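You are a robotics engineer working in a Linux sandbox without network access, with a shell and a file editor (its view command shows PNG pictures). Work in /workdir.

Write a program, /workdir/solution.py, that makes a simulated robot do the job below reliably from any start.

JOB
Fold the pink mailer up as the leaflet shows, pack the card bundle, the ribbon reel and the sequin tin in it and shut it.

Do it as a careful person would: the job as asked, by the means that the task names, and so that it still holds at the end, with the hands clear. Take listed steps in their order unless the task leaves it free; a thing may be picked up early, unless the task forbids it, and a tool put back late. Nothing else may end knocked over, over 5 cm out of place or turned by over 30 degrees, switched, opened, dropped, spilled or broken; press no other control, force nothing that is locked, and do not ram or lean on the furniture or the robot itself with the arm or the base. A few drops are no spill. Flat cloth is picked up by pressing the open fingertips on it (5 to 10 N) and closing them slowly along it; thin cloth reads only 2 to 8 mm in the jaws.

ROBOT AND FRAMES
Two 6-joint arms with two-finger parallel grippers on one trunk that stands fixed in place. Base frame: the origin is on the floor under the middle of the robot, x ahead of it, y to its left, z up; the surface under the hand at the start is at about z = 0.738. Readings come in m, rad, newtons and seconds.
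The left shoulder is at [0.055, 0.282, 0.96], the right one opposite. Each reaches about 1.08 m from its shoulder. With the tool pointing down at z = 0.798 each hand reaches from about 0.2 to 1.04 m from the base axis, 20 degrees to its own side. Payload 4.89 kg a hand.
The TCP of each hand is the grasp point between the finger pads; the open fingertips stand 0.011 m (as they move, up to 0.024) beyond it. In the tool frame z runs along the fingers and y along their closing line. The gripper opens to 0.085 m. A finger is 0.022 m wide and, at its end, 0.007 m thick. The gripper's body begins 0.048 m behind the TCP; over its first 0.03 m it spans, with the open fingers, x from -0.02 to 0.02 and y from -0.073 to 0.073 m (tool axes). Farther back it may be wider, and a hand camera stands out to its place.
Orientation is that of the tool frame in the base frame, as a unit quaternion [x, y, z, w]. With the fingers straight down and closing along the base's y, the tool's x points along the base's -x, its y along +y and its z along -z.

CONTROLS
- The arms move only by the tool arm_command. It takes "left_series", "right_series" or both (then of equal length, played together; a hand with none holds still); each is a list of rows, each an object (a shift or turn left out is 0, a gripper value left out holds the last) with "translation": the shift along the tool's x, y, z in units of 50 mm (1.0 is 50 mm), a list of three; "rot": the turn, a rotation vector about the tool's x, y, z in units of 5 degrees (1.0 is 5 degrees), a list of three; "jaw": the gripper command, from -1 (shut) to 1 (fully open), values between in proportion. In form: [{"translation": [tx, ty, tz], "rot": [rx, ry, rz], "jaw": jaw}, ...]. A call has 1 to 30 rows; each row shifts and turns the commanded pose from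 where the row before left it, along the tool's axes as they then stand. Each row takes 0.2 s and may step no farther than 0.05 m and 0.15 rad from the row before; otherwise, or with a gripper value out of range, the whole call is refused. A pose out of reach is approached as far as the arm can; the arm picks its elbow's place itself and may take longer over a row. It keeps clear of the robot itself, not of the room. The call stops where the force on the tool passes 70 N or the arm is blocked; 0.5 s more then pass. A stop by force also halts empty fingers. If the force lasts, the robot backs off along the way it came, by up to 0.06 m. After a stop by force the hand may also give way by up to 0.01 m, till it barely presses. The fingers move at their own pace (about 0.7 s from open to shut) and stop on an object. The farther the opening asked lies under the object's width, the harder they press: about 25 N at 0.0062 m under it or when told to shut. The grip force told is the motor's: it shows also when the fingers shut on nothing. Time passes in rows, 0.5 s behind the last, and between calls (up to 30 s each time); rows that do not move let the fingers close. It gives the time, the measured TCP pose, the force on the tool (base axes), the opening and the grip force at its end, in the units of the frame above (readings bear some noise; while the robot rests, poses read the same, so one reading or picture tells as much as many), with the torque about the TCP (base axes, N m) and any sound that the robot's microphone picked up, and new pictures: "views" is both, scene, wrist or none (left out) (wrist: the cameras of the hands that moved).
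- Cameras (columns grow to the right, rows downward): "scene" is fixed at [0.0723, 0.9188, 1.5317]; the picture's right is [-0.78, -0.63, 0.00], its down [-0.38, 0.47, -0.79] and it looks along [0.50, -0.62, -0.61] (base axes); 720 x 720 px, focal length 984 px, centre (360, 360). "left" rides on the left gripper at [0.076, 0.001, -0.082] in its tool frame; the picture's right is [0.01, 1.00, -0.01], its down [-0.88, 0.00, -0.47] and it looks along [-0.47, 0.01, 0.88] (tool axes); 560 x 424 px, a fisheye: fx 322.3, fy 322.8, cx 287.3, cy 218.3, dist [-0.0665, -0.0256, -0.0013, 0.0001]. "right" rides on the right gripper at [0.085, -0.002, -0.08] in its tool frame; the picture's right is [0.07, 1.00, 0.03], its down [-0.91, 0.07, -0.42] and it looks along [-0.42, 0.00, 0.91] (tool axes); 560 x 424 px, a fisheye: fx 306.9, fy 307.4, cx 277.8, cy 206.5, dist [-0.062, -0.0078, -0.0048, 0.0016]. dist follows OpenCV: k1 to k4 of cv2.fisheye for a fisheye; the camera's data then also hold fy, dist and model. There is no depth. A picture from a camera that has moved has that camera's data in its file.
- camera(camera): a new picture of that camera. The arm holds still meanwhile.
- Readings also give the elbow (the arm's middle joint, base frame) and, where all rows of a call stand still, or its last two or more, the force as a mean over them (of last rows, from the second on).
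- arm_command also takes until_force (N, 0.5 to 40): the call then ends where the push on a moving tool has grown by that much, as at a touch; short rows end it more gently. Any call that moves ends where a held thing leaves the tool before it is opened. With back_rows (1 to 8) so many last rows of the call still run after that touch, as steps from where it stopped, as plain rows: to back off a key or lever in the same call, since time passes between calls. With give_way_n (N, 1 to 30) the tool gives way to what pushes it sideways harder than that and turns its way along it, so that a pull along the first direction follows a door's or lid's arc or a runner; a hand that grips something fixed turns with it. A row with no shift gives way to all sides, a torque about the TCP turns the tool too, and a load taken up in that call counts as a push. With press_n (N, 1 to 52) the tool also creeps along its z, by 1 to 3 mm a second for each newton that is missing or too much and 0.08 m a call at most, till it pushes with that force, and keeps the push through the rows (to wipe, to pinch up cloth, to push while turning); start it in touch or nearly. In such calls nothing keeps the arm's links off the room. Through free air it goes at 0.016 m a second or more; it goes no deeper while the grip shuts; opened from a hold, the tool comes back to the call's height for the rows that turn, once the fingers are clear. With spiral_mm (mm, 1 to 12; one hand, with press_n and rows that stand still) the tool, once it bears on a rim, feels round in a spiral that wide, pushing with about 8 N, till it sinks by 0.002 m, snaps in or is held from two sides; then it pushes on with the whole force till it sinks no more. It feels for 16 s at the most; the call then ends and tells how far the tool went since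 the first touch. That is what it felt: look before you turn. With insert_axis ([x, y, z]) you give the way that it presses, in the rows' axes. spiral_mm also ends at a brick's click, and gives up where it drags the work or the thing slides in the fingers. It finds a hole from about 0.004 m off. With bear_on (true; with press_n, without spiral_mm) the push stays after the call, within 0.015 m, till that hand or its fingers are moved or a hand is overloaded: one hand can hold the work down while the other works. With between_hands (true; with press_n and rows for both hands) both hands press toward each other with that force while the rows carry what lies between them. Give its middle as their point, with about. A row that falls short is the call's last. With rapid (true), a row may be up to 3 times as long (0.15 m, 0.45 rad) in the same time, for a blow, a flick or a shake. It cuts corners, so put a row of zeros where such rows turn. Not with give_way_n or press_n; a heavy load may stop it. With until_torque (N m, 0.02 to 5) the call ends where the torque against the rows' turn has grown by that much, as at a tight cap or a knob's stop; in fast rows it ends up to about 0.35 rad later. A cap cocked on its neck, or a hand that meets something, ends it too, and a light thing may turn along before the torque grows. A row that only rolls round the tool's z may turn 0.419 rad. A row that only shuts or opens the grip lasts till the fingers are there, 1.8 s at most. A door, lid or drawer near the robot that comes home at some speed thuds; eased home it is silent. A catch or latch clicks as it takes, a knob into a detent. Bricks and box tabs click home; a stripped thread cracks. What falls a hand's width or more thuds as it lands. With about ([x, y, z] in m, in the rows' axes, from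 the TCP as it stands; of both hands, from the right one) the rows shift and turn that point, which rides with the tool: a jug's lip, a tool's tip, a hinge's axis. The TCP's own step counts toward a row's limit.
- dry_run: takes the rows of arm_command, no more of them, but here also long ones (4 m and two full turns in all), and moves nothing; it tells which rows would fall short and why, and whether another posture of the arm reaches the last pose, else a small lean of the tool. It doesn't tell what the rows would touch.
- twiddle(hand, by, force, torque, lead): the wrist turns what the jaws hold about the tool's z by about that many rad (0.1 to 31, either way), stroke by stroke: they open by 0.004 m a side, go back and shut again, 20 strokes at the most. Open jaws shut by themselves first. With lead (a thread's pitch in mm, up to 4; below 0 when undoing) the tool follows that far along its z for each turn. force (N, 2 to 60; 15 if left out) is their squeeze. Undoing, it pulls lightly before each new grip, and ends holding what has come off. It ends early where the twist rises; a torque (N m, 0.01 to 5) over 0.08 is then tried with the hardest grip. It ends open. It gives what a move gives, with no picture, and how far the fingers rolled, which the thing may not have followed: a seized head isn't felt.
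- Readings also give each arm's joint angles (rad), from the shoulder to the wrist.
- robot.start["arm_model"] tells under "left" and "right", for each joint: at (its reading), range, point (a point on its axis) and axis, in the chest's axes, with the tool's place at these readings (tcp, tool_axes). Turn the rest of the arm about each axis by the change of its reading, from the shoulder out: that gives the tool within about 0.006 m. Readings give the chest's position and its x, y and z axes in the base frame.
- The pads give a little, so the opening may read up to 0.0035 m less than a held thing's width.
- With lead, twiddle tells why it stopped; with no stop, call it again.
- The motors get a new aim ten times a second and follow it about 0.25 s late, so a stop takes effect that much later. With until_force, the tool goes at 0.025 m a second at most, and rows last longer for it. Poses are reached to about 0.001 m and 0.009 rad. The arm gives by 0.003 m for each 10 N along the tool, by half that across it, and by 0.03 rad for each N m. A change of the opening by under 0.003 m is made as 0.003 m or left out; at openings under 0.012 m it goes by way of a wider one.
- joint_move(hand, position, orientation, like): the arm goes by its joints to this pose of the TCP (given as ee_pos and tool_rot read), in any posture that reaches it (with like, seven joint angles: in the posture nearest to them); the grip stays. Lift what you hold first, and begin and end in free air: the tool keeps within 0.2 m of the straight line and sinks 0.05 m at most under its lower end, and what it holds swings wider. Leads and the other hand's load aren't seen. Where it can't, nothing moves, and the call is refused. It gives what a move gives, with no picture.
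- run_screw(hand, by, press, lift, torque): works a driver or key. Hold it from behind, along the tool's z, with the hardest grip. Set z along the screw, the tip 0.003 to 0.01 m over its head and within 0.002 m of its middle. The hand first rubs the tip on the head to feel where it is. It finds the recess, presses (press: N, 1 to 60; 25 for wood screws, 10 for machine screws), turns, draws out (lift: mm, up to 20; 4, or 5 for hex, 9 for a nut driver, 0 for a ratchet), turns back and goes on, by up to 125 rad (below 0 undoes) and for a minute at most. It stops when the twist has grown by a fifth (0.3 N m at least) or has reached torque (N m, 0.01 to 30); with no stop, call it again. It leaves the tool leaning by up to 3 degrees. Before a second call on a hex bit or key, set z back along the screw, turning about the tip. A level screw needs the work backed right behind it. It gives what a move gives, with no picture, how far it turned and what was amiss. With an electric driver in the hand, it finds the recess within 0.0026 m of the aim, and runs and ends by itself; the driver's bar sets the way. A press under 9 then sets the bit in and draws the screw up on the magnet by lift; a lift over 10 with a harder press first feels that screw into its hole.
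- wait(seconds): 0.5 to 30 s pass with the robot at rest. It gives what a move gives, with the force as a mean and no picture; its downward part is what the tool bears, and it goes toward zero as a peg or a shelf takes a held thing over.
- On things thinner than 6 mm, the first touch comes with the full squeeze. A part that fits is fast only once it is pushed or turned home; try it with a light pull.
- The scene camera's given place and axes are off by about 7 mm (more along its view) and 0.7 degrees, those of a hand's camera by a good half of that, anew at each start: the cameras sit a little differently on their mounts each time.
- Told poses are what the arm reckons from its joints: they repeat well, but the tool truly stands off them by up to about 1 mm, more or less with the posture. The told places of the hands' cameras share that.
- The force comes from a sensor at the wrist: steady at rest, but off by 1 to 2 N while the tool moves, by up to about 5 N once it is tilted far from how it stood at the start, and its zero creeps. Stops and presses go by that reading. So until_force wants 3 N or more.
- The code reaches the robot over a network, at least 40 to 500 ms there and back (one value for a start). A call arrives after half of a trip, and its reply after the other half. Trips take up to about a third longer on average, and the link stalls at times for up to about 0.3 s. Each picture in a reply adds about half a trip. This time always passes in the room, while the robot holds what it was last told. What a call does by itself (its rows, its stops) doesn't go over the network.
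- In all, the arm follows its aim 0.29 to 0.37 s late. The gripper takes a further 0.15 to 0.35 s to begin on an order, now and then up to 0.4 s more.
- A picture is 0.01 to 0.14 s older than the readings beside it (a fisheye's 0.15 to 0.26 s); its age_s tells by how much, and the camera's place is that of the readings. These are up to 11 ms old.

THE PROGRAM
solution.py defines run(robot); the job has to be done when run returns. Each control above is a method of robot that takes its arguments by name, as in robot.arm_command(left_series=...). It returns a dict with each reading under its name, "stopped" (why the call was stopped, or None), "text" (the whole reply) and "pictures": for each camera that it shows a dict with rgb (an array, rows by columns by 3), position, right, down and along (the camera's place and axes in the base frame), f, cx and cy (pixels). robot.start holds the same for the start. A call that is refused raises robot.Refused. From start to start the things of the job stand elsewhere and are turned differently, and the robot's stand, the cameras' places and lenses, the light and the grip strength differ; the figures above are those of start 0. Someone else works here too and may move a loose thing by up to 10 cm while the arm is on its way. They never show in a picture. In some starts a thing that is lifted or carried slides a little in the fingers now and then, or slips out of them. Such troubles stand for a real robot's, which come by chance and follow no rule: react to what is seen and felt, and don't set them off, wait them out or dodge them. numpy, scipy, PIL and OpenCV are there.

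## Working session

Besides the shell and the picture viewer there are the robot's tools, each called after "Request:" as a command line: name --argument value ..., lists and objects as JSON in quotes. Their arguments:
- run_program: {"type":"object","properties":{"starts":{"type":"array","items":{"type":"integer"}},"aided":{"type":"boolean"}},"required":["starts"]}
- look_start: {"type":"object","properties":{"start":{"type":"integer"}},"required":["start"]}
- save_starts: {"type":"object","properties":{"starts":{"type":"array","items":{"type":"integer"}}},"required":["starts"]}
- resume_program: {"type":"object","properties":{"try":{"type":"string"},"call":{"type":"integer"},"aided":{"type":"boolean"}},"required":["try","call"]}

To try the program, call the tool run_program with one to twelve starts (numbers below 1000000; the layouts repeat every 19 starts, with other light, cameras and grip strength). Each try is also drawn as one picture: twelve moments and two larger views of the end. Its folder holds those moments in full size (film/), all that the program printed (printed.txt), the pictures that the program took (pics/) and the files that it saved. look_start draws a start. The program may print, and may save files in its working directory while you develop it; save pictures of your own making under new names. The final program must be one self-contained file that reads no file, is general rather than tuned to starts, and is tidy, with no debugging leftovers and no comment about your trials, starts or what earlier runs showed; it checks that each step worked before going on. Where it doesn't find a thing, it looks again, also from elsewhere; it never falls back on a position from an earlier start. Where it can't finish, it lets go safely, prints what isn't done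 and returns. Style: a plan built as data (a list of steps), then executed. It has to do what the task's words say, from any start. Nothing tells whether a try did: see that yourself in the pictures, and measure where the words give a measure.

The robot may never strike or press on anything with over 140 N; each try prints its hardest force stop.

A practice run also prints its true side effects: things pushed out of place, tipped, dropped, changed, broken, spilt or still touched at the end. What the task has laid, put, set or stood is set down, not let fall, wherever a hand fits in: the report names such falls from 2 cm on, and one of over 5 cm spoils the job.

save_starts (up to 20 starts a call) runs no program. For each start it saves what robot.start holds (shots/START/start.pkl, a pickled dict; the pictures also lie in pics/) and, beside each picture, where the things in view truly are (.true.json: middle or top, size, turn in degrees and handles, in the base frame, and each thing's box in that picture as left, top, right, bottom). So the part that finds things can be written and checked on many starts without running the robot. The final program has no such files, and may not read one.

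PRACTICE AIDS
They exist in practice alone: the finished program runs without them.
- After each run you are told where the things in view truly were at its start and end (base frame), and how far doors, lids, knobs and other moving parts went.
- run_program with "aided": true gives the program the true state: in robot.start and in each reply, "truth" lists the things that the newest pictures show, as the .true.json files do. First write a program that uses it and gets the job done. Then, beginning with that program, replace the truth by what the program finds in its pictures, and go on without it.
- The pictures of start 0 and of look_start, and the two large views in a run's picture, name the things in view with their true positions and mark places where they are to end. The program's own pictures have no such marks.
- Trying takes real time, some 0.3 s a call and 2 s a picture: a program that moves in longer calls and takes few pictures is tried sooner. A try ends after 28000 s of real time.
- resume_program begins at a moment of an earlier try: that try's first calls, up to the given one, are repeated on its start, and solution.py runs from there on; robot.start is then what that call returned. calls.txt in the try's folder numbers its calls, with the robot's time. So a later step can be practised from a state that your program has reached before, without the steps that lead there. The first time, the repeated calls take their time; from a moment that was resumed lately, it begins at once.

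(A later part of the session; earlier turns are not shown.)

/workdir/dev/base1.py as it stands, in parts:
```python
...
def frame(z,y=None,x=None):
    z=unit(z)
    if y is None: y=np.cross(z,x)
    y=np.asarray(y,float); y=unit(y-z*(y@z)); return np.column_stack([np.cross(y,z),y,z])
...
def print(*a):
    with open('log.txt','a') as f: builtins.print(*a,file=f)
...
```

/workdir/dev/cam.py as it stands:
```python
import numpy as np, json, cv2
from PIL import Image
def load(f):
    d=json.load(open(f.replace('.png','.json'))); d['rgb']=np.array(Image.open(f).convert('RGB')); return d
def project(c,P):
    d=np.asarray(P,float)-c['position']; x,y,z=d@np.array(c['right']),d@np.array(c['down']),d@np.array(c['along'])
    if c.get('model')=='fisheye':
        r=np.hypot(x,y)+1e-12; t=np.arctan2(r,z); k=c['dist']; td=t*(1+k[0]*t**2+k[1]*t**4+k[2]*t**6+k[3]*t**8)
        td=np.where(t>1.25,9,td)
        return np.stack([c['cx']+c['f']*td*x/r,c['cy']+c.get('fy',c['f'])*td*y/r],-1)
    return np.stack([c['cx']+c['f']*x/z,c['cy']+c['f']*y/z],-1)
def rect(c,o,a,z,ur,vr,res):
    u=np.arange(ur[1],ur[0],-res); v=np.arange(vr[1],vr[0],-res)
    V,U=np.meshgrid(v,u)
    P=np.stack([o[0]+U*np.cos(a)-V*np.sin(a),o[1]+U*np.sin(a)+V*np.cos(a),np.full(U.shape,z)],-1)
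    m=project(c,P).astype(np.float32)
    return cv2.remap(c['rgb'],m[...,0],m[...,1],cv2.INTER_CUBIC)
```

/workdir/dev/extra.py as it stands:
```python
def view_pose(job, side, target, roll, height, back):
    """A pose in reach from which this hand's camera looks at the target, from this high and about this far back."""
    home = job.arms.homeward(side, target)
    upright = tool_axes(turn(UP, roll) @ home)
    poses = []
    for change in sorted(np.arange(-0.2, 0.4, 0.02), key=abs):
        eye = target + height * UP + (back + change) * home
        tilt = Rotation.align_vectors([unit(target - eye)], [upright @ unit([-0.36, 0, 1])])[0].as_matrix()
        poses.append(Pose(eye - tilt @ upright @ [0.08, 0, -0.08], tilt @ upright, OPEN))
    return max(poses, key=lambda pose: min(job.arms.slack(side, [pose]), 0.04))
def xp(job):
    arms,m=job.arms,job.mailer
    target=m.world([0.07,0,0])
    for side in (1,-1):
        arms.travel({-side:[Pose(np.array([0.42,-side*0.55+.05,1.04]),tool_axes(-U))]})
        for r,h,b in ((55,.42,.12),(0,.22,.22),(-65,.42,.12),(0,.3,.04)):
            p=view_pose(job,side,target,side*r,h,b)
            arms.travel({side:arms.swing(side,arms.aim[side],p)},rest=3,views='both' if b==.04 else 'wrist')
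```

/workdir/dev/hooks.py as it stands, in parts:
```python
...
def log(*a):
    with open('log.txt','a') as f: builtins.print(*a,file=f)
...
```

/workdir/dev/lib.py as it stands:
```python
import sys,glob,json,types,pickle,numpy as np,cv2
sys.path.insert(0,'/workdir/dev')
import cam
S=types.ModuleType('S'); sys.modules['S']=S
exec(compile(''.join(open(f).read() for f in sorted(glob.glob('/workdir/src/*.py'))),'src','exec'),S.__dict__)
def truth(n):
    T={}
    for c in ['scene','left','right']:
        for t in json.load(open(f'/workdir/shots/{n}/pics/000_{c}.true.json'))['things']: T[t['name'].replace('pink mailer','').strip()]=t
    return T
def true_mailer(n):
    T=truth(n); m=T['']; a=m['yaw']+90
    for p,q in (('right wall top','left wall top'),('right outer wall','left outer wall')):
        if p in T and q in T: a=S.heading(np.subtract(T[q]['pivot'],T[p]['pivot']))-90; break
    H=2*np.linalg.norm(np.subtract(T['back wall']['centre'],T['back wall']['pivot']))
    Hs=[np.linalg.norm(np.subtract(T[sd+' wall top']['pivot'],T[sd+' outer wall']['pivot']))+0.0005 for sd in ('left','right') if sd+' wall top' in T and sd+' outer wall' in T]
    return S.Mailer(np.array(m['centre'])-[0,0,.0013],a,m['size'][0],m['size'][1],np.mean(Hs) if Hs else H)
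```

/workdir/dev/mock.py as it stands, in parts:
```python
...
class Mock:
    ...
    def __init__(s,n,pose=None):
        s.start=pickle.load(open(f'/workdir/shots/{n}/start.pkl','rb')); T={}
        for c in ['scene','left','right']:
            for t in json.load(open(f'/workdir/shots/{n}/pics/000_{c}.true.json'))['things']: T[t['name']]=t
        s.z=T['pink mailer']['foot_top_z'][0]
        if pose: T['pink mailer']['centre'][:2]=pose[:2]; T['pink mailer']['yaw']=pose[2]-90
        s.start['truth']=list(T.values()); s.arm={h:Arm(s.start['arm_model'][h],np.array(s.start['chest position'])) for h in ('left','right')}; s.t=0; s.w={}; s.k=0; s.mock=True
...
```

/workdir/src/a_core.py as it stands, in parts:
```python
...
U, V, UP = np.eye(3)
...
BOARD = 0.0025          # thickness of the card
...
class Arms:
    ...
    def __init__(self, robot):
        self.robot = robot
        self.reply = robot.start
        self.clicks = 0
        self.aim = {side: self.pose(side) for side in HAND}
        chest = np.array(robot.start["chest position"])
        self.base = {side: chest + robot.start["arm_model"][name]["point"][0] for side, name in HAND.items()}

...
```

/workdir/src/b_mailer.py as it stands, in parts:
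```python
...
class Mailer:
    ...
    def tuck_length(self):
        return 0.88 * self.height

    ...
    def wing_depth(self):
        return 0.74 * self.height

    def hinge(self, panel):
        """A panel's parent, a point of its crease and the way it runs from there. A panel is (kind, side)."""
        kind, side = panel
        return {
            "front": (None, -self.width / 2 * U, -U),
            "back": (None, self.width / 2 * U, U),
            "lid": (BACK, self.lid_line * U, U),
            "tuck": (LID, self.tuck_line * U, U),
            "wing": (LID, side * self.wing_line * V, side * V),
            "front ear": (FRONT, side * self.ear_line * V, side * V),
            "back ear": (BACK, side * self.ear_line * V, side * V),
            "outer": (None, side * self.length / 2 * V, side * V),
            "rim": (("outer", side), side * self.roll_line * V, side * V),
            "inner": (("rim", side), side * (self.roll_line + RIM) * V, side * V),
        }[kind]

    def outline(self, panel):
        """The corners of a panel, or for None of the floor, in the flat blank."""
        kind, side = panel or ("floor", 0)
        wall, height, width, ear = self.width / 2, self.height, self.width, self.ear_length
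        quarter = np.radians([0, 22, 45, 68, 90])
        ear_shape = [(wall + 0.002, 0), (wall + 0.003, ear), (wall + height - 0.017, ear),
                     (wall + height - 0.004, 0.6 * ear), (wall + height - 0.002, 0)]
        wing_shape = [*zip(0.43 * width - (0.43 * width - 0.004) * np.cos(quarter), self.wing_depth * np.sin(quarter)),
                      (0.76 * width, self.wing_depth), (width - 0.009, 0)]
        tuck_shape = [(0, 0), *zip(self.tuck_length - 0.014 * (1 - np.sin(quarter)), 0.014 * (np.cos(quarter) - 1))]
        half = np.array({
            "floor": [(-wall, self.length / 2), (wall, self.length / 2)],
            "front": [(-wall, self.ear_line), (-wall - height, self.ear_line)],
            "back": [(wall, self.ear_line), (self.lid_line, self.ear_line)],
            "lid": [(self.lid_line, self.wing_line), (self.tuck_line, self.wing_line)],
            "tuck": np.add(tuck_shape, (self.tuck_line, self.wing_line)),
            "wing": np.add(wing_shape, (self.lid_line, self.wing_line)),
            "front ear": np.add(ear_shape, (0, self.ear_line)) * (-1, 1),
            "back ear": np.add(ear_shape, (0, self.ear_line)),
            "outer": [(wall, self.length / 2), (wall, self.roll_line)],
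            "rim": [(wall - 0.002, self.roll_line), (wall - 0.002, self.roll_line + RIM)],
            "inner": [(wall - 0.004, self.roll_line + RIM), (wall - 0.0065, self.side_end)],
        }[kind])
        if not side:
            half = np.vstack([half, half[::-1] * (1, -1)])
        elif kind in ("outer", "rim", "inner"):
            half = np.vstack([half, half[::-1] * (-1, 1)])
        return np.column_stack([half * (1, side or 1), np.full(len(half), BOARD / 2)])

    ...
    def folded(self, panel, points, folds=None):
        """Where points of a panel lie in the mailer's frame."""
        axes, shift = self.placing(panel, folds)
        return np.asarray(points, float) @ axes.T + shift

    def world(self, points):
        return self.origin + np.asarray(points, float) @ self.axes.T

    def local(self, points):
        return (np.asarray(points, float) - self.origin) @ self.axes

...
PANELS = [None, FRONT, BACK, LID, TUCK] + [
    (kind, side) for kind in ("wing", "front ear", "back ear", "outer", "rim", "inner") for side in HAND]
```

View /tmp/b.png

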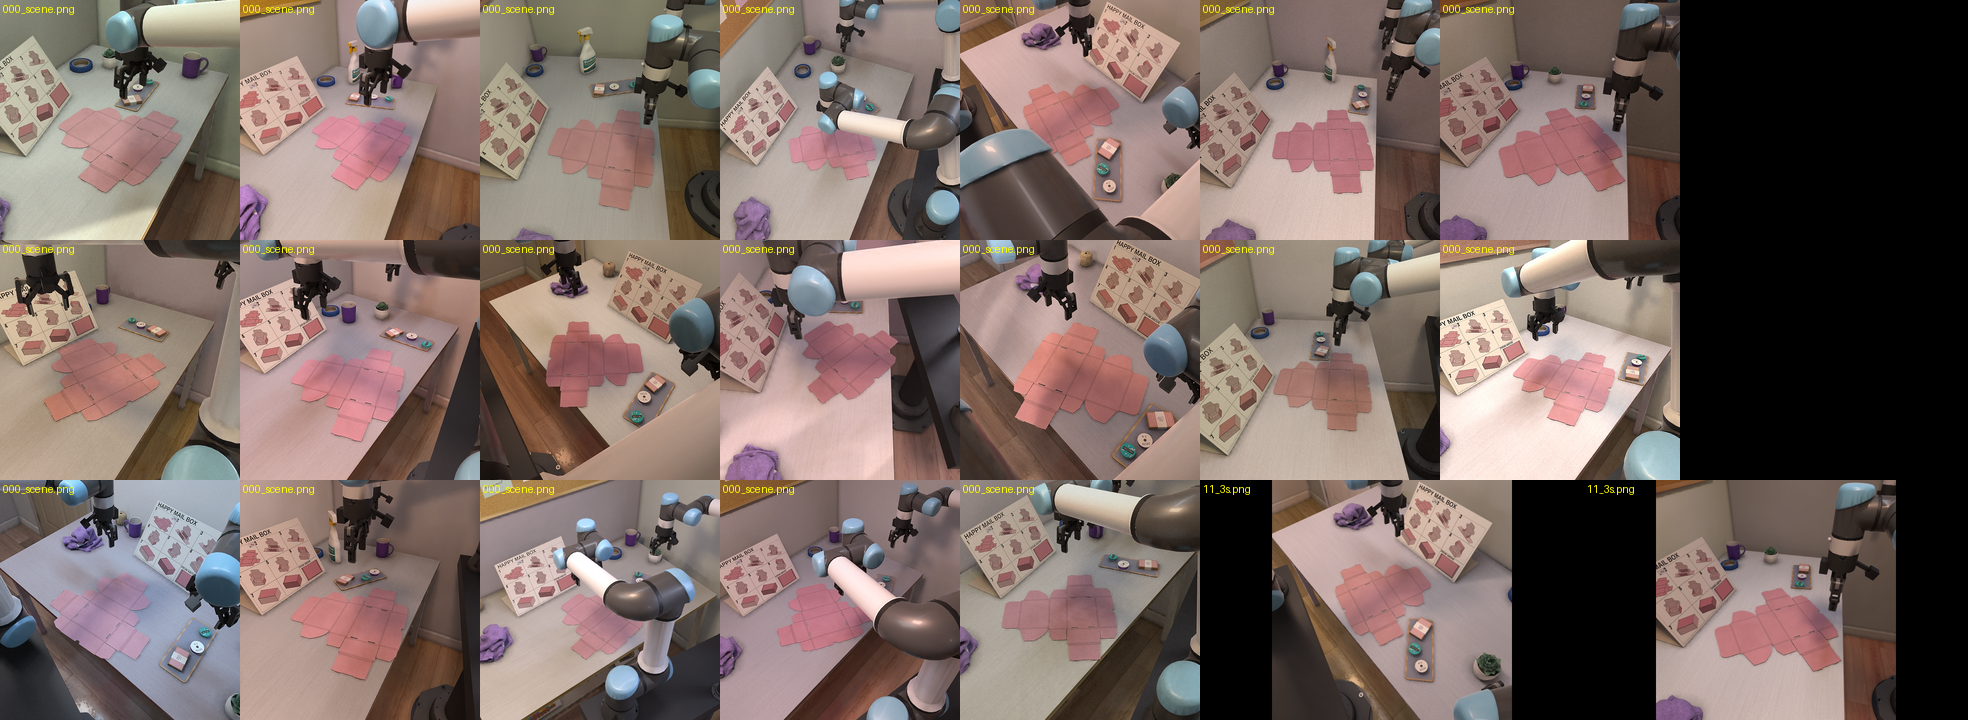

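View /tmp/a.png

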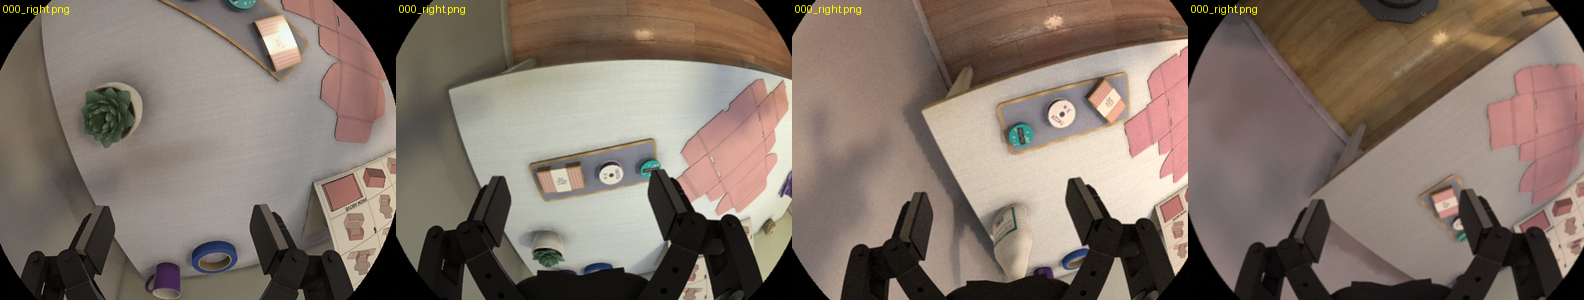

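```bash
cd /workdir
cat > /tmp/o.py <<'E'
import sys; sys.path.insert(0,'/workdir/dev')
from lib import *
from PIL import Image
ims=[]; res=.005; ur=(0.05,1.35); vr=(-.85,.95)
for n in range(19):
    m=true_mailer(n); acc=0; W=0
    for k in ('scene','left','right'):
      for nn in (n,n+19):
        c=cam.load(f'/workdir/shots/{nn}/pics/000_{k}.png')
        im=cam.rect(c,(0,0),0,m.origin[2],ur,vr,res).astype(float)
        g=im.mean(2); im*=170/np.percentile(c['rgb'].mean(2),85)
        w=cv2.erode((g>35).astype(np.uint8),np.ones((3,3)))*(0.02 if k=='scene' else 1)*(1 if nn==n else .001)
        acc=acc+im*w[...,None]; W=W+w
    im=np.clip(acc/(W[...,None]+1e-9),0,255).astype(np.uint8).copy()
    px=lambda p:(int((vr[1]-p[1])/res),int((ur[1]-p[0])/res))
    for x in (.4,.6,.8):
        for y in (-.6,-.4,-.2,0,.2,.4): cv2.circle(im,px((x,y)),1,(0,0,255),-1)
    d=pickle.load(open(f'/workdir/shots/{n}/start.pkl','rb')); cv2.circle(im,px(d['right_ee_pos']),4,(255,0,0),1)
    for y in (.42,-.42): cv2.circle(im,px((.06,y)),8,(0,255,0),2)
    cv2.putText(im,str(n),(3,18),0,.7,(255,255,0),2); ims.append(im)
ims.append(ims[0]*0)
Image.fromarray(np.vstack([np.hstack(ims[i:i+5]) for i in range(0,20,5)])).save('/tmp/a.png')
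E
python3 /tmp/o.py
```

```text
(no output)
```

View /tmp/a.png

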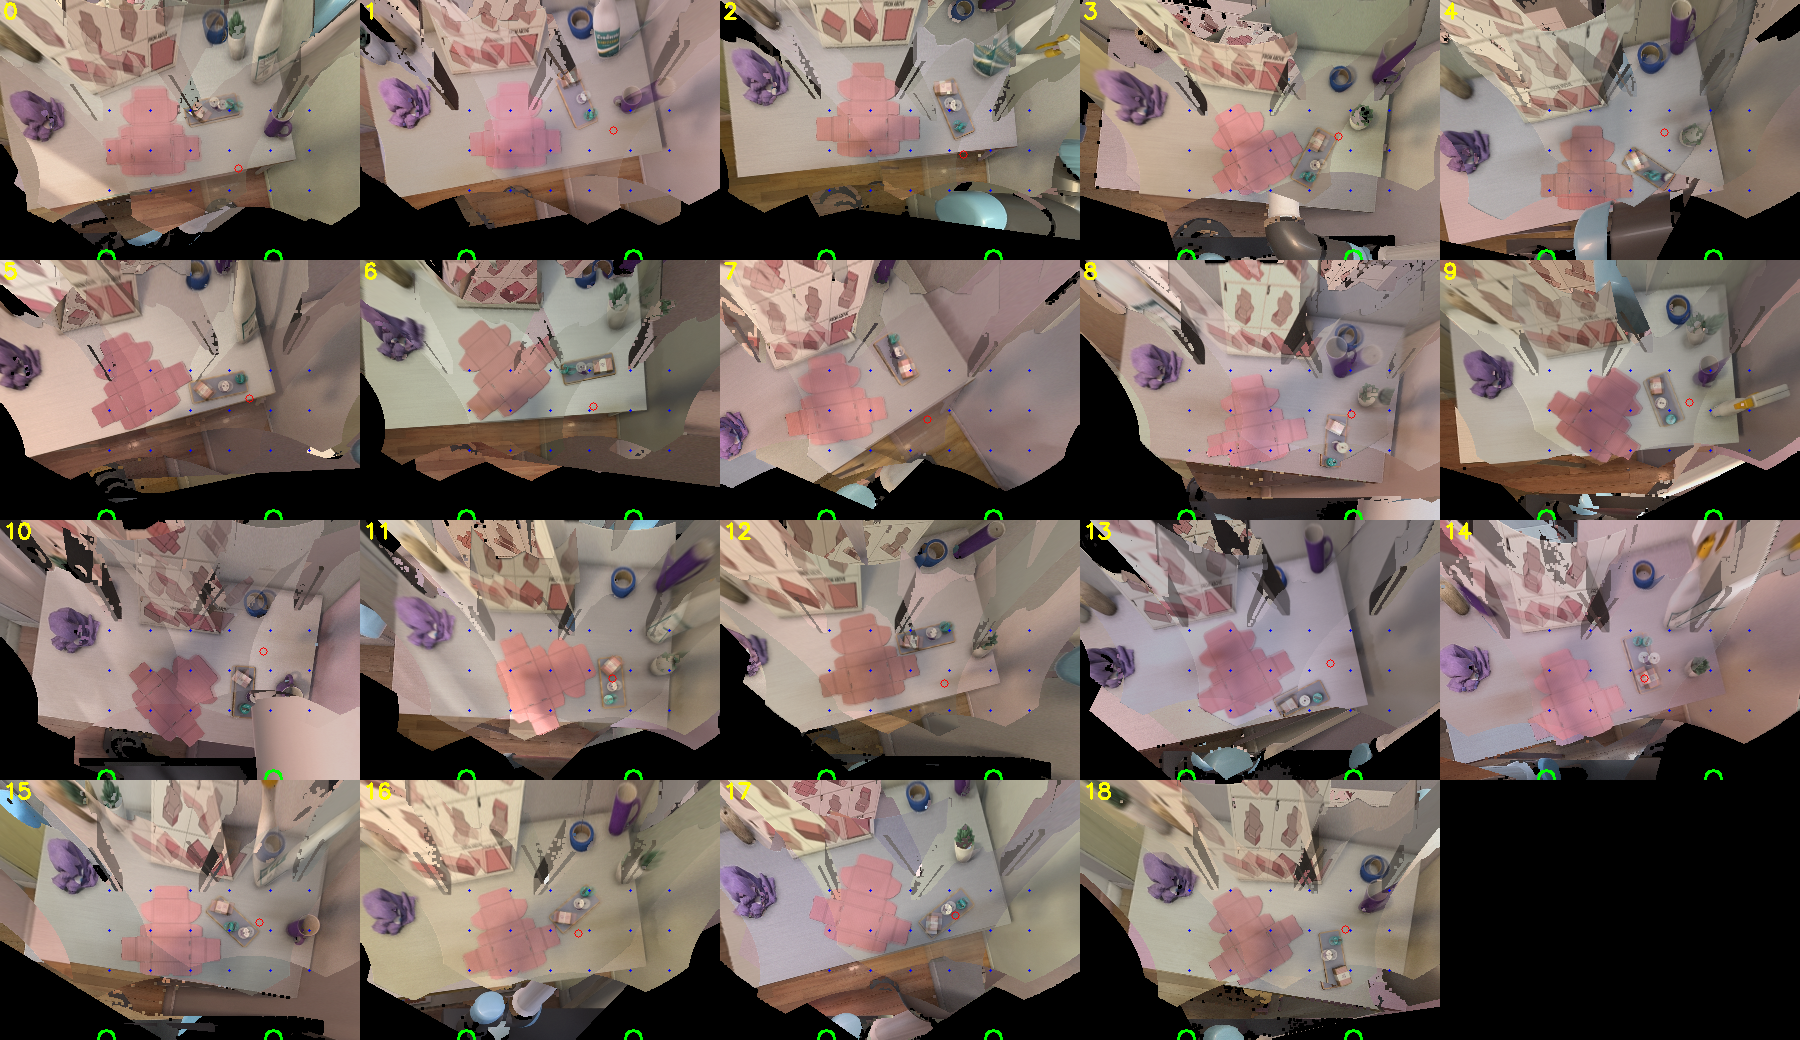

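```bash
cd /workdir && rm -f dev/extra.py
cat > src/c_vision.py <<'E'


# ------------------------------------------------------------------ vision

class View:
    """A picture. Its camera truly sits off the told place by mount: a shift and a turn in the camera's axes."""

    def __init__(self, picture, mount):
        self.picture, self.mount = picture, mount
        rgb = cv2.GaussianBlur(np.asarray(picture["rgb"], np.float32), (0, 0), 0.7)
        self.light = rgb.max(axis=2) / np.percentile(rgb.max(axis=2), 85)
        self.log = np.log(rgb + 8)
        self.pink = self.log @ np.float32([1, -2, 1])

    @property
    def placing(self):
        told = np.column_stack([self.picture[name] for name in ("right", "down", "along")])
        return self.picture["position"] + told @ self.mount[:3], told @ Rotation.from_rotvec(self.mount[3:]).as_matrix()

    def pixels(self, points):
        lens, (eye, axes) = self.picture, self.placing
        rays = (points - eye) @ axes
        across = np.hypot(rays[..., 0], rays[..., 1]) + 1e-9
        angle = np.minimum(np.arctan2(across, rays[..., 2]), 1.3)
        if lens.get("model") == "fisheye":
            radius = angle * np.polyval([*lens["dist"][::-1], 1], angle ** 2)
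        else:
            radius = np.tan(angle)
        focal = lens["f"], lens.get("fy", lens["f"])
        return (radius / across)[..., None] * rays[..., :2] * focal + (lens["cx"], lens["cy"])

    @staticmethod
    def sample(image, pixels):
        return ndimage.map_coordinates(image, [pixels[..., 1], pixels[..., 0]], order=1)

    def shows(self, pixels):
        """Whether these pixels lie in the picture and off the black fingers."""
        return self.sample(self.light, pixels) > 0.3


def first_panels(mailer, eye, points):
    """For each ray from the eye through a point, the number in PANELS of the panel that it meets first, or -1."""
    eye, rays = mailer.local(eye), mailer.local(points) - mailer.local(eye)
    nearest, found = np.full(len(rays), np.inf), np.full(len(rays), -1)
    for number, panel in enumerate(PANELS):
        axes, shift = mailer.placing(panel)
        start, ways, corners = (eye - shift) @ axes, rays @ axes, mailer.outline(panel)
        depth = (BOARD / 2 - start[2]) / (ways[:, 2] + 1e-12)
        hits = start + depth[:, None] * ways
        sides = np.cross(np.roll(corners, -1, axis=0) - corners, hits[:, None] - corners)[..., 2]
        met = ((sides > 0).all(axis=1) | (sides < 0).all(axis=1)) & (depth > 0) & (depth < nearest)
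        nearest[met], found[met] = depth[met], number
    return found


def edge_points(mailer, marks):
    """Places marks, each (panel's number, edge's number, share of that edge, face), in the base frame.

    Gives the points and the directions of their edges.
    """
    points, ways = np.zeros((2, len(marks), 3))
    for number in np.unique(marks[:, 0]).astype(int):
        rows = marks[:, 0] == number
        corners, edges = mailer.outline(PANELS[number]), marks[rows, 1].astype(int)
        axes, shift = mailer.placing(PANELS[number])
        along = corners[edges] - corners[edges - 1]
        flat = corners[edges - 1] + marks[rows, 2:3] * along + marks[rows, 3:] * UP * BOARD / 2
        points[rows], ways[rows] = flat @ axes.T + shift, along @ axes.T
    return mailer.world(points), ways @ mailer.axes.T


def silhouette(mailer, eye):
    """Marks on those edges that the eye sees against the room, and for each the way off the card."""
    marks = []
    for number, panel in enumerate(PANELS):
        (axes, shift), corners = mailer.placing(panel), mailer.outline(panel)
        face = np.sign((mailer.local(eye) - shift) @ axes[:, 2])
        for edge, span in enumerate(np.linalg.norm(corners - np.roll(corners, 1, axis=0), axis=1)):
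            count = int(span / 0.007)
            marks += [(number, edge, (index + 0.5) / count, face) for index in range(count)]
    marks = np.array(marks)
    points, ways = edge_points(mailer, marks)
    off = np.cross(ways, points - eye)
    off /= np.linalg.norm(off, axis=1, keepdims=True)
    card = np.array([first_panels(mailer, eye, points + by * off) >= 0 for by in (-0.009, -0.003, 0.003, 0.009)])
    sense = (card[0] & card[1] & ~card[2] & ~card[3]).astype(int) - (~card[0] & ~card[1] & card[2] & card[3])
    return marks[sense != 0], (off * sense[:, None])[sense != 0]


def match_edges(mailer, view, reach):
    """Looks, so far to both sides of the mailer's silhouette, for where the pink ends.

    Gives the marks that found an edge, its pixels, and the directions of the search.
    """
    marks, off = silhouette(mailer, view.placing[0])
    points = edge_points(mailer, marks)[0]
    pixels = view.pixels(points)
    normals = view.pixels(points + 0.001 * off) - pixels
    scale = np.linalg.norm(normals, axis=1, keepdims=True)
    normals, limits = normals / scale, np.clip(scale * reach * 1000, 3, 60)
    steps = np.arange(-limits.max() - 4, limits.max() + 4, 0.5)
    lines = pixels[:, None] + steps[:, None] * normals[:, None]
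    drop = -8 * ndimage.gaussian_filter1d(view.sample(view.pink, lines), 2.5, axis=1, order=1)
    drop *= ndimage.minimum_filter1d(view.shows(lines), 15, axis=1) * (abs(steps) <= limits)
    best = np.argmax(drop * (1 - 0.3 * abs(steps) / limits), axis=1)
    peak = np.maximum(drop, 0) ** 4 * (abs(steps - steps[best, None]) < 2.2)
    found = drop[np.arange(len(best)), best] > 0.1
    shifts = peak[found] @ steps / peak[found].sum(axis=1)
    return marks[found], pixels[found] + shifts[:, None] * normals[found], normals[found]


def fit_mailer(mailer, views, reaches, loose=(), survey=False):
    """Moves the mailer, and turns its loose panels, until its silhouette matches the views.

    A survey also finds its sizes, the table's height and the cameras' mounts.
    Gives the mailer and the number of marks that agree.
    """
    mounts = list({id(view.mount): view.mount for view in views}.values()) if survey else []
    guess = np.concatenate([mailer.origin[:2], [mailer.yaw], [mailer.folds.get(panel, 0) for panel in loose]])
    spread = np.array([0.03, 0.03, 10] + [8] * len(loose))
    if survey:
        guess = np.concatenate([guess, [mailer.origin[2], mailer.length, mailer.width, mailer.height], *mounts])
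        spread = np.concatenate([spread, [0.01] * 4, ([0.003] * 3 + [0.007] * 3) * len(mounts)])

    def built(changes):
        (x, y, yaw), angles, rest = np.split(guess + changes * spread, [3, 3 + len(loose)])
        moved = replace(mailer, origin=np.array([x, y, mailer.origin[2]]), yaw=yaw,
                        folds={**mailer.folds, **dict(zip(loose, angles))})
        if survey:
            moved.origin[2], moved.length, moved.width, moved.height = rest[:4]
            for mount, values in zip(mounts, rest[4:].reshape(-1, 6)):
                mount[:] = values
        return moved

    def misses(changes, matches):
        marks, pixels, normals = map(np.concatenate, zip(*matches))
        points = np.split(edge_points(built(changes), marks)[0], np.cumsum([len(match[0]) for match in matches]))
        seen = np.concatenate([view.pixels(its_points) for view, its_points in zip(views, points)])
        return ((seen - pixels) * normals).sum(axis=1)

    def costs(changes, matches, blur):
        miss = misses(changes, matches) / blur
        return np.concatenate([np.sign(miss) * np.sqrt(np.log1p(miss ** 2)), changes])

    changes = np.zeros(len(guess))
    for reach in reaches:
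        matches = [match_edges(built(changes), view, reach) for view in views]
        changes = least_squares(costs, changes, args=(matches, 200 * reach), max_nfev=12).x
    agreeing = int((abs(misses(changes, matches)) < 1.5).sum())
    return built(changes), agreeing
E
python3 - <<'E'
s=open('/workdir/src/b_mailer.py').read()
s=s.replace('"tuck": np.add(tuck_shape, (self.tuck_line, self.wing_line)),','"tuck": np.add(tuck_shape, (self.tuck_line, self.wing_line - 0.006)),')
open('/workdir/src/b_mailer.py','w').write(s)
E
cat >> dev/lib.py <<'E'
def views(files,mounts=None):
    mounts=mounts if mounts is not None else {}
    return [S.View(cam.load(f),mounts.setdefault(f[:-4].split('_')[-1],np.zeros(6))) for f in files],mounts
def top(v,m,ur,vr,res,z=0.0025):
    Vv,Uu=np.meshgrid(np.arange(vr[1],vr[0],-res),np.arange(ur[1],ur[0],-res))
    p=v.pixels(m.world(np.stack([Uu,Vv,Uu*0+z],-1))).astype(np.float32)
    return cv2.remap(v.picture['rgb'],p[...,0],p[...,1],cv2.INTER_CUBIC)
def draw(v,m,k=2):
    im=cv2.resize(v.picture['rgb'],None,fx=k,fy=k,interpolation=cv2.INTER_CUBIC)
    for p in S.PANELS:
        o=m.world(m.folded(p,m.outline(p))); o=np.concatenate([np.linspace(a,b,8) for a,b in zip(o,np.roll(o,-1,0))])
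        cv2.polylines(im,[(((v.pixels(o)+.5)*k-.5)*8).astype(np.int32)],True,(0,0,255),1,cv2.LINE_AA,3)
    for q in S.match_edges(m,v,.004)[1]: cv2.circle(im,tuple(int(x) for x in (q+.5)*k),1,(0,255,0),-1)
    return im
def save(ims,cols=2):
    from PIL import Image
    h=max(i.shape[0] for i in ims); w=max(i.shape[1] for i in ims); ims=[np.pad(i,((0,h-i.shape[0]),(0,w-i.shape[1]),(0,0))) for i in ims]
    ims+=[ims[0]*0]*(-len(ims)%cols); Image.fromarray(np.vstack([np.hstack(ims[i:i+cols]) for i in range(0,len(ims),cols)])).save('/tmp/a.png')
def diff(f,m): return f"d={np.round(m.local(f.origin)*1000,1)} yaw={f.yaw-m.yaw:.2f} LWH={np.round(1000*np.array([f.length-m.length,f.width-m.width,f.height-m.height]),1)}"
E
cat > /tmp/o.py <<'E'
import sys,time; sys.path.insert(0,'/workdir/dev')
from lib import *
ims=[]
for n in (0,1,2,3,5,7,8,9):
    m=true_mailer(n); vs,mo=views([f for f in sorted(glob.glob(f'/workdir/runs/037_start{n}/pics/*.png')) if 'scene' not in f]); t=time.time()
    f,k=S.fit_mailer(m,vs,(.02,.01,.004,.003),survey=True)
    print(n,diff(f,m),k,np.round(mo['left']*1000,1),np.round(mo['right']*1000,1),round(time.time()-t,1))
    if n in (0,8):
        res=.0004; ur=(0.0,.33); vr=(0,.26)
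        im=np.median([top(v,f,ur,vr,res) for v in vs[2:]]+[top(v,f,ur,(-vr[1]-res,-res),res)[:,::-1][:,:650] for v in vs[2:]],0).astype(np.uint8)
        for p in S.PANELS:
            o=f.outline(p); px=np.stack([(vr[1]-o[:,1])/res,(ur[1]-o[:,0])/res],1)
            cv2.polylines(im,[(px*8).astype(np.int32)],True,(0,0,255),1,cv2.LINE_AA,3)
        ims.append(im); print(f)
save(ims)
E
python3 /tmp/o.py
```

```text
0 d=[-0.7  0.5 -1.2] yaw=-0.19 LWH=[ 3.1  1.3 -0.1] 1787 [  0.4  -0.2   6.7 -11.3  11.3   0.6] [ 4.  -1.7  0.   5.5 -5.7 -0.9] 2.7
Mailer(origin=array([0.60330086, 0.1904855 , 0.73645777]), yaw=np.float64(2.0517056486658407), length=np.float64(0.20605559843364324), width=np.float64(0.1292969355876006), height=np.float64(0.062402163959348396), folds={})
1 d=[-0.3  0.4  0.8] yaw=0.17 LWH=[ 2.2  1.2 -0. ] 1788 [-5.6 -0.4 -7.1  3.7  2.1  4.1] [-2.   1.3 -0.4 -6.7  9.3  4. ] 2.5
2 d=[-0.2  0.3  0. ] yaw=0.07 LWH=[ 2.1  1.9 -0.6] 1938 [ 1.4  2.6  6.4  0.1 -2.7  0.4] [ 2.9  1.8 -8.2 10.4  5.5 -4.5] 2.7
3 d=[ 0.2  0.8 -0.6] yaw=0.47 LWH=[ 2.1  1.5 -1.1] 1772 [-0.1  3.4  4.  -3.6 -1.4  0.3] [ 4.2  3.9  2.5  1.4  2.1 -2.6] 2.5
5 d=[-0.7 -0.2 -0.6] yaw=-0.15 LWH=[ 1.9  1.8 -0.9] 1876 [-1.2 -0.3 -3.  -3.3  0.2 -2.2] [ 1.5 -3.2 -8.1 -0.3  2.6  3.1] 2.5
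7 d=[-0.4 -0.3 -0.4] yaw=-0.26 LWH=[ 2.   1.9 -0.8] 1817 [ 3.1  2.  -0.9  3.4 -5.  -2.1] [ 3.5  4.  -8.5 -0.5  2.7 -4.9] 2.6
8 d=[ 0.1 -0.4 -0.1] yaw=-0.33 LWH=[ 2.8  1.8 -1. ] 1728 [ 5.   5.1 -0.7  1.4  0.1  1.2] [ 3.   0.4 -2.6 -1.4 -4.8  0.9] 2.8
Mailer(origin=array([0.46916032, 0.0696078 , 0.73855272]), yaw=np.float64(10.669735078960738), length=np.float64(0.19677731275977975), width=np.float64(0.11784427217065817), height=np.float64(0.07233363027507249), folds={})
9 d=[ 0.5  0.4 -0.8] yaw=-0.31 LWH=[ 2.4  0.9 -0.8] 1860 [ -0.3   2.5 -12.7  -1.7  -4.   -5.7] [-0.7 -0.   1.4  1.6  5.6 -3. ] 2.7
```

View /tmp/a.png

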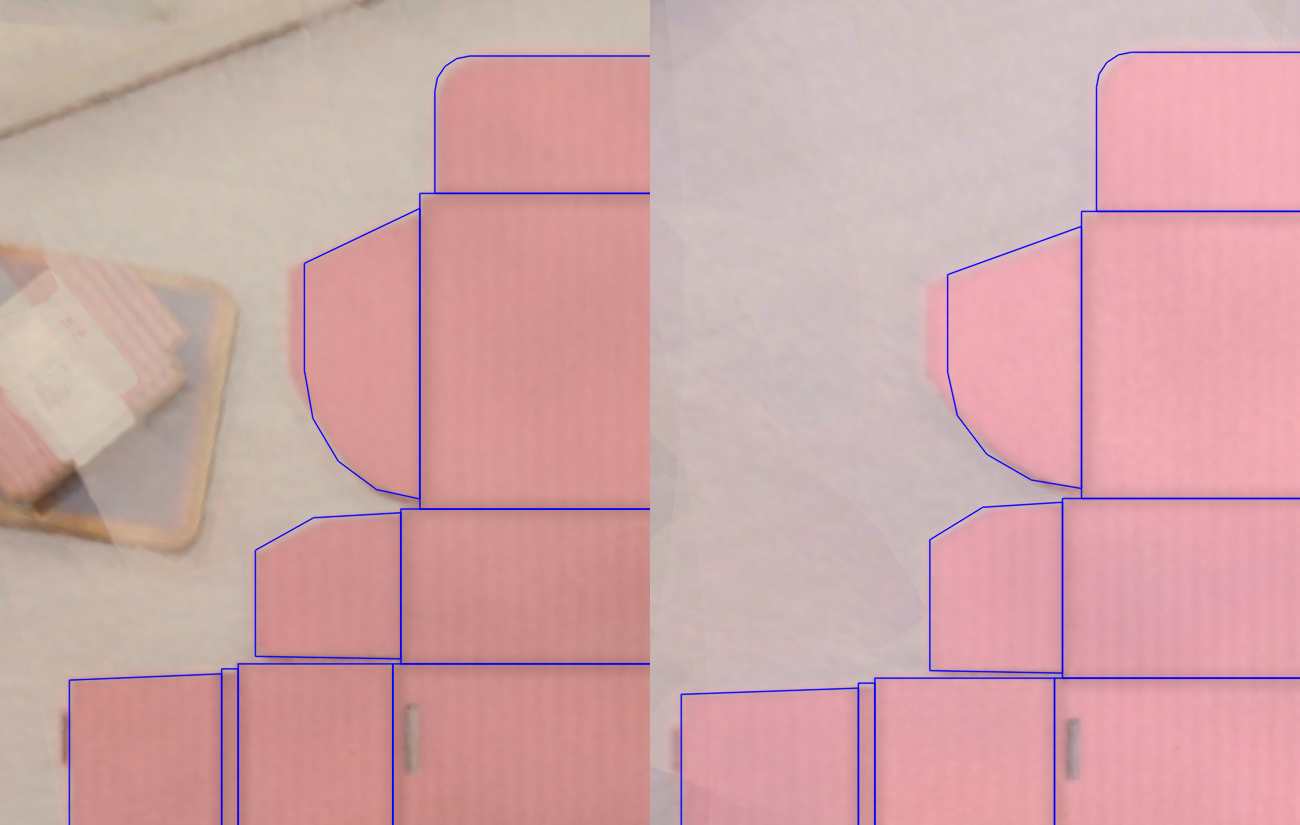

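```bash
cd /workdir && python3 - <<'E'
s=open('/workdir/src/b_mailer.py').read()
s=s.replace("return 0.74 * self.height","return self.height - 0.009").replace("return 0.88 * self.height","return self.height - 0.006")
i=s.index("        wing_shape ="); j=s.index("        tuck_shape =")
s=s[:i]+'''        wing_shape = [(0.003, 0), (0.1 * width, 0.4 * wing), (0.24 * width, 0.73 * wing), (0.43 * width, wing),
                      (0.76 * width, wing), (width - 0.009, 0)]
'''+s[j:]
s=s.replace("wall, height, width, ear = self.width / 2, self.height, self.width, self.ear_length","wall, height, width, ear, wing = self.width / 2, self.height, self.width, self.ear_length, self.wing_depth")
open('/workdir/src/b_mailer.py','w').write(s)
E
cat > /tmp/o.py <<'E'
import sys,time; sys.path.insert(0,'/workdir/dev')
from lib import *
from dataclasses import replace
R={}
N=(0,1,3,7,2,5,9,8)
for n in N:
    m=true_mailer(n); vs,mo=views([f for f in sorted(glob.glob(f'/workdir/runs/037_start{n}/pics/*.png')) if 'scene' not in f]); t=time.time()
    f,k=S.fit_mailer(m,vs,(.02,.01,.004,.003),survey=True)
    print(n,np.round([m.length*1e3,m.width*1e3,m.height*1e3]),diff(f,m),k)
    g=replace(f,length=m.length,width=m.width,height=m.height)
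    rows={}
    for v in vs:
        mk,px,nr=S.match_edges(g,v,.005); P,Wy=S.edge_points(g,mk); o=np.cross(Wy,S.UP); o/=np.linalg.norm(o,axis=1)[:,None]
        sc=abs(((v.pixels(P+.001*o)-v.pixels(P))*nr).sum(1)); r=((px-v.pixels(P))*nr).sum(1)/sc
        for a,b in zip(mk,r): rows.setdefault((S.PANELS[int(a[0])][0].replace('front ear','ear').replace('back ear','ear'),int(a[1])),[]).append((a[2],b))
    for k,x in rows.items():
        x=np.array(x)
        if len(x)>12: R.setdefault(k,{})[n]=[np.median(x[x[:,0]<=.4,1]) if (x[:,0]<=.4).any() else 0,np.median(x[x[:,0]>=.5,1])]
for k in sorted(R): print(f'{k[0]:6}{k[1]:2}',' | '.join('%4.1f %4.1f'%tuple(R[k].get(n,(9,9))) for n in N))
E
python3 /tmp/o.py
```

```text
0 [203. 128.  63.] d=[-1.   0.5 -1.5] yaw=-0.20 LWH=[ 2.8  1.1 -0.4] 1981
1 [187. 126.  63.] d=[-0.5  0.3  0.4] yaw=0.17 LWH=[ 2.   1.  -0.3] 1951
3 [184. 125.  66.] d=[-0.   0.9 -0.9] yaw=0.45 LWH=[ 2.   1.3 -1.5] 1940
7 [210. 123.  69.] d=[-0.8 -0.3 -0.6] yaw=-0.28 LWH=[ 2.   1.7 -1.1] 1994
2 [193. 123.  75.] d=[-0.5  0.3 -0.4] yaw=0.06 LWH=[ 2.3  1.6 -0.9] 2084
5 [200. 120.  74.] d=[-0.8 -0.2 -1.1] yaw=-0.20 LWH=[ 1.6  1.7 -1.3] 2046
9 [206. 116.  71.] d=[ 0.2  0.7 -1. ] yaw=-0.34 LWH=[ 1.7  0.9 -1.5] 2037
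8 [194. 116.  73.] d=[-0.1 -0.4 -0.5] yaw=-0.35 LWH=[ 2.7  1.6 -1.5] 1898
ear    2  1.7  2.0 |  1.2  1.4 |  1.2  1.6 |  1.4  1.8 |  1.8  2.0 |  1.5  1.7 |  1.3  1.4 |  2.0  2.2
ear    3  0.2 -0.6 |  0.0 -0.7 | -0.7 -1.3 | -0.2 -0.8 | -0.1 -0.8 | -0.4 -0.9 | -0.8 -1.3 | -0.4 -0.7
ear    4  0.1  0.1 | -0.0  0.0 | -0.8 -0.8 | -0.4 -0.3 | -0.1 -0.2 | -0.5 -0.6 | -0.9 -0.8 | -0.5 -0.6
front  2  0.2  0.1 |  0.1  0.1 | -0.7 -0.9 | -0.3 -0.4 | -0.1 -0.2 | -0.5 -0.5 | -1.2 -1.1 | -0.6 -0.8
inner  1  1.1  0.9 |  1.1  0.9 |  1.1  0.9 |  1.4  1.1 |  1.3  1.1 |  1.0  0.8 |  0.7  0.5 |  1.2  0.9
inner  2  2.2  1.6 |  2.6  1.5 |  0.0 -0.6 |  0.7  0.0 |  1.3  0.8 |  0.3 -0.4 | -0.4 -0.2 |  0.2 -0.3
inner  3  1.0  1.2 |  1.0  1.3 |  1.0  1.0 |  1.2  1.4 |  1.1  1.3 |  1.3  1.2 |  0.6  0.8 |  0.8  1.0
lid    1  2.5  0.9 |  1.6  0.8 |  9.0  9.0 |  2.6  0.6 |  9.0  9.0 |  9.0  9.0 |  0.8  0.3 |  9.0  9.0
lid    2  1.5  1.3 |  1.3  1.3 |  0.6  0.4 |  1.0  0.8 |  1.5  1.0 |  0.9  0.4 | -0.1 -0.1 |  0.8  0.8
lid    3  0.8  3.2 |  0.8  1.5 | -0.1  2.7 |  9.0  9.0 |  9.0  9.0 |  9.0  9.0 |  0.3  2.1 |  0.9  3.5
outer  1  0.0  1.3 |  0.0  1.3 |  0.0  1.2 |  0.0  1.7 |  0.0  1.7 |  0.0  1.4 |  0.0  0.9 |  0.0  1.5
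outer  3  1.2  nan |  1.3  nan |  0.9  nan |  1.6  nan |  1.6  nan |  1.6  nan |  1.4  nan |  1.3  nan
tuck   1  1.4  1.0 |  0.7  0.6 |  0.9  0.8 |  0.9  0.8 |  0.9  1.0 |  0.8  0.7 |  0.8  0.7 |  1.2  1.2
tuck   6  1.3  1.1 |  1.1  1.1 | -0.4 -0.5 |  0.8  0.6 |  1.0  0.8 |  0.1  0.2 | -1.3 -1.2 | -0.4 -0.3
tuck  11  0.9  1.4 |  0.7  1.0 |  0.2  1.0 |  0.6  1.2 |  0.7  1.1 |  0.4  0.6 |  0.6  0.8 |  1.3  1.5
wing   1  0.0  2.2 |  0.0  2.1 |  0.0  2.5 |  0.0  1.8 |  0.0  1.1 |  0.0  0.6 |  0.0  1.1 |  0.0  1.6
wing   2  1.9  1.2 |  1.9  1.1 |  1.7  0.8 |  1.2  0.5 |  0.5  0.4 |  0.1 -0.3 |  0.3 -0.2 |  0.7  0.3
wing   3 -0.3 -0.3 | -0.3 -0.4 | -0.6 -0.9 | -0.5 -1.0 | -0.2 -0.5 | -0.8 -1.3 | -1.0 -1.0 | -0.4 -0.7
wing   4  0.1  0.1 | -0.2 -0.2 | -1.2 -1.0 | -1.0 -1.0 | -0.6 -0.5 | -1.3 -1.1 | -1.2 -1.4 | -0.7 -0.8
wing   5  0.0  1.0 | -0.5  0.7 | -1.4 -0.2 | -0.8  0.2 | -0.5  0.1 | -1.1 -0.2 | -2.7 -1.6 | -1.8 -0.6
numpy/_core/fromnumeric.py:3860: RuntimeWarning: Mean of empty slice.
  return _methods._mean(a, axis=axis, dtype=dtype,
numpy/_core/_methods.py:144: RuntimeWarning: invalid value encountered in scalar divide
  ret = ret.dtype.type(ret / rcount)
```

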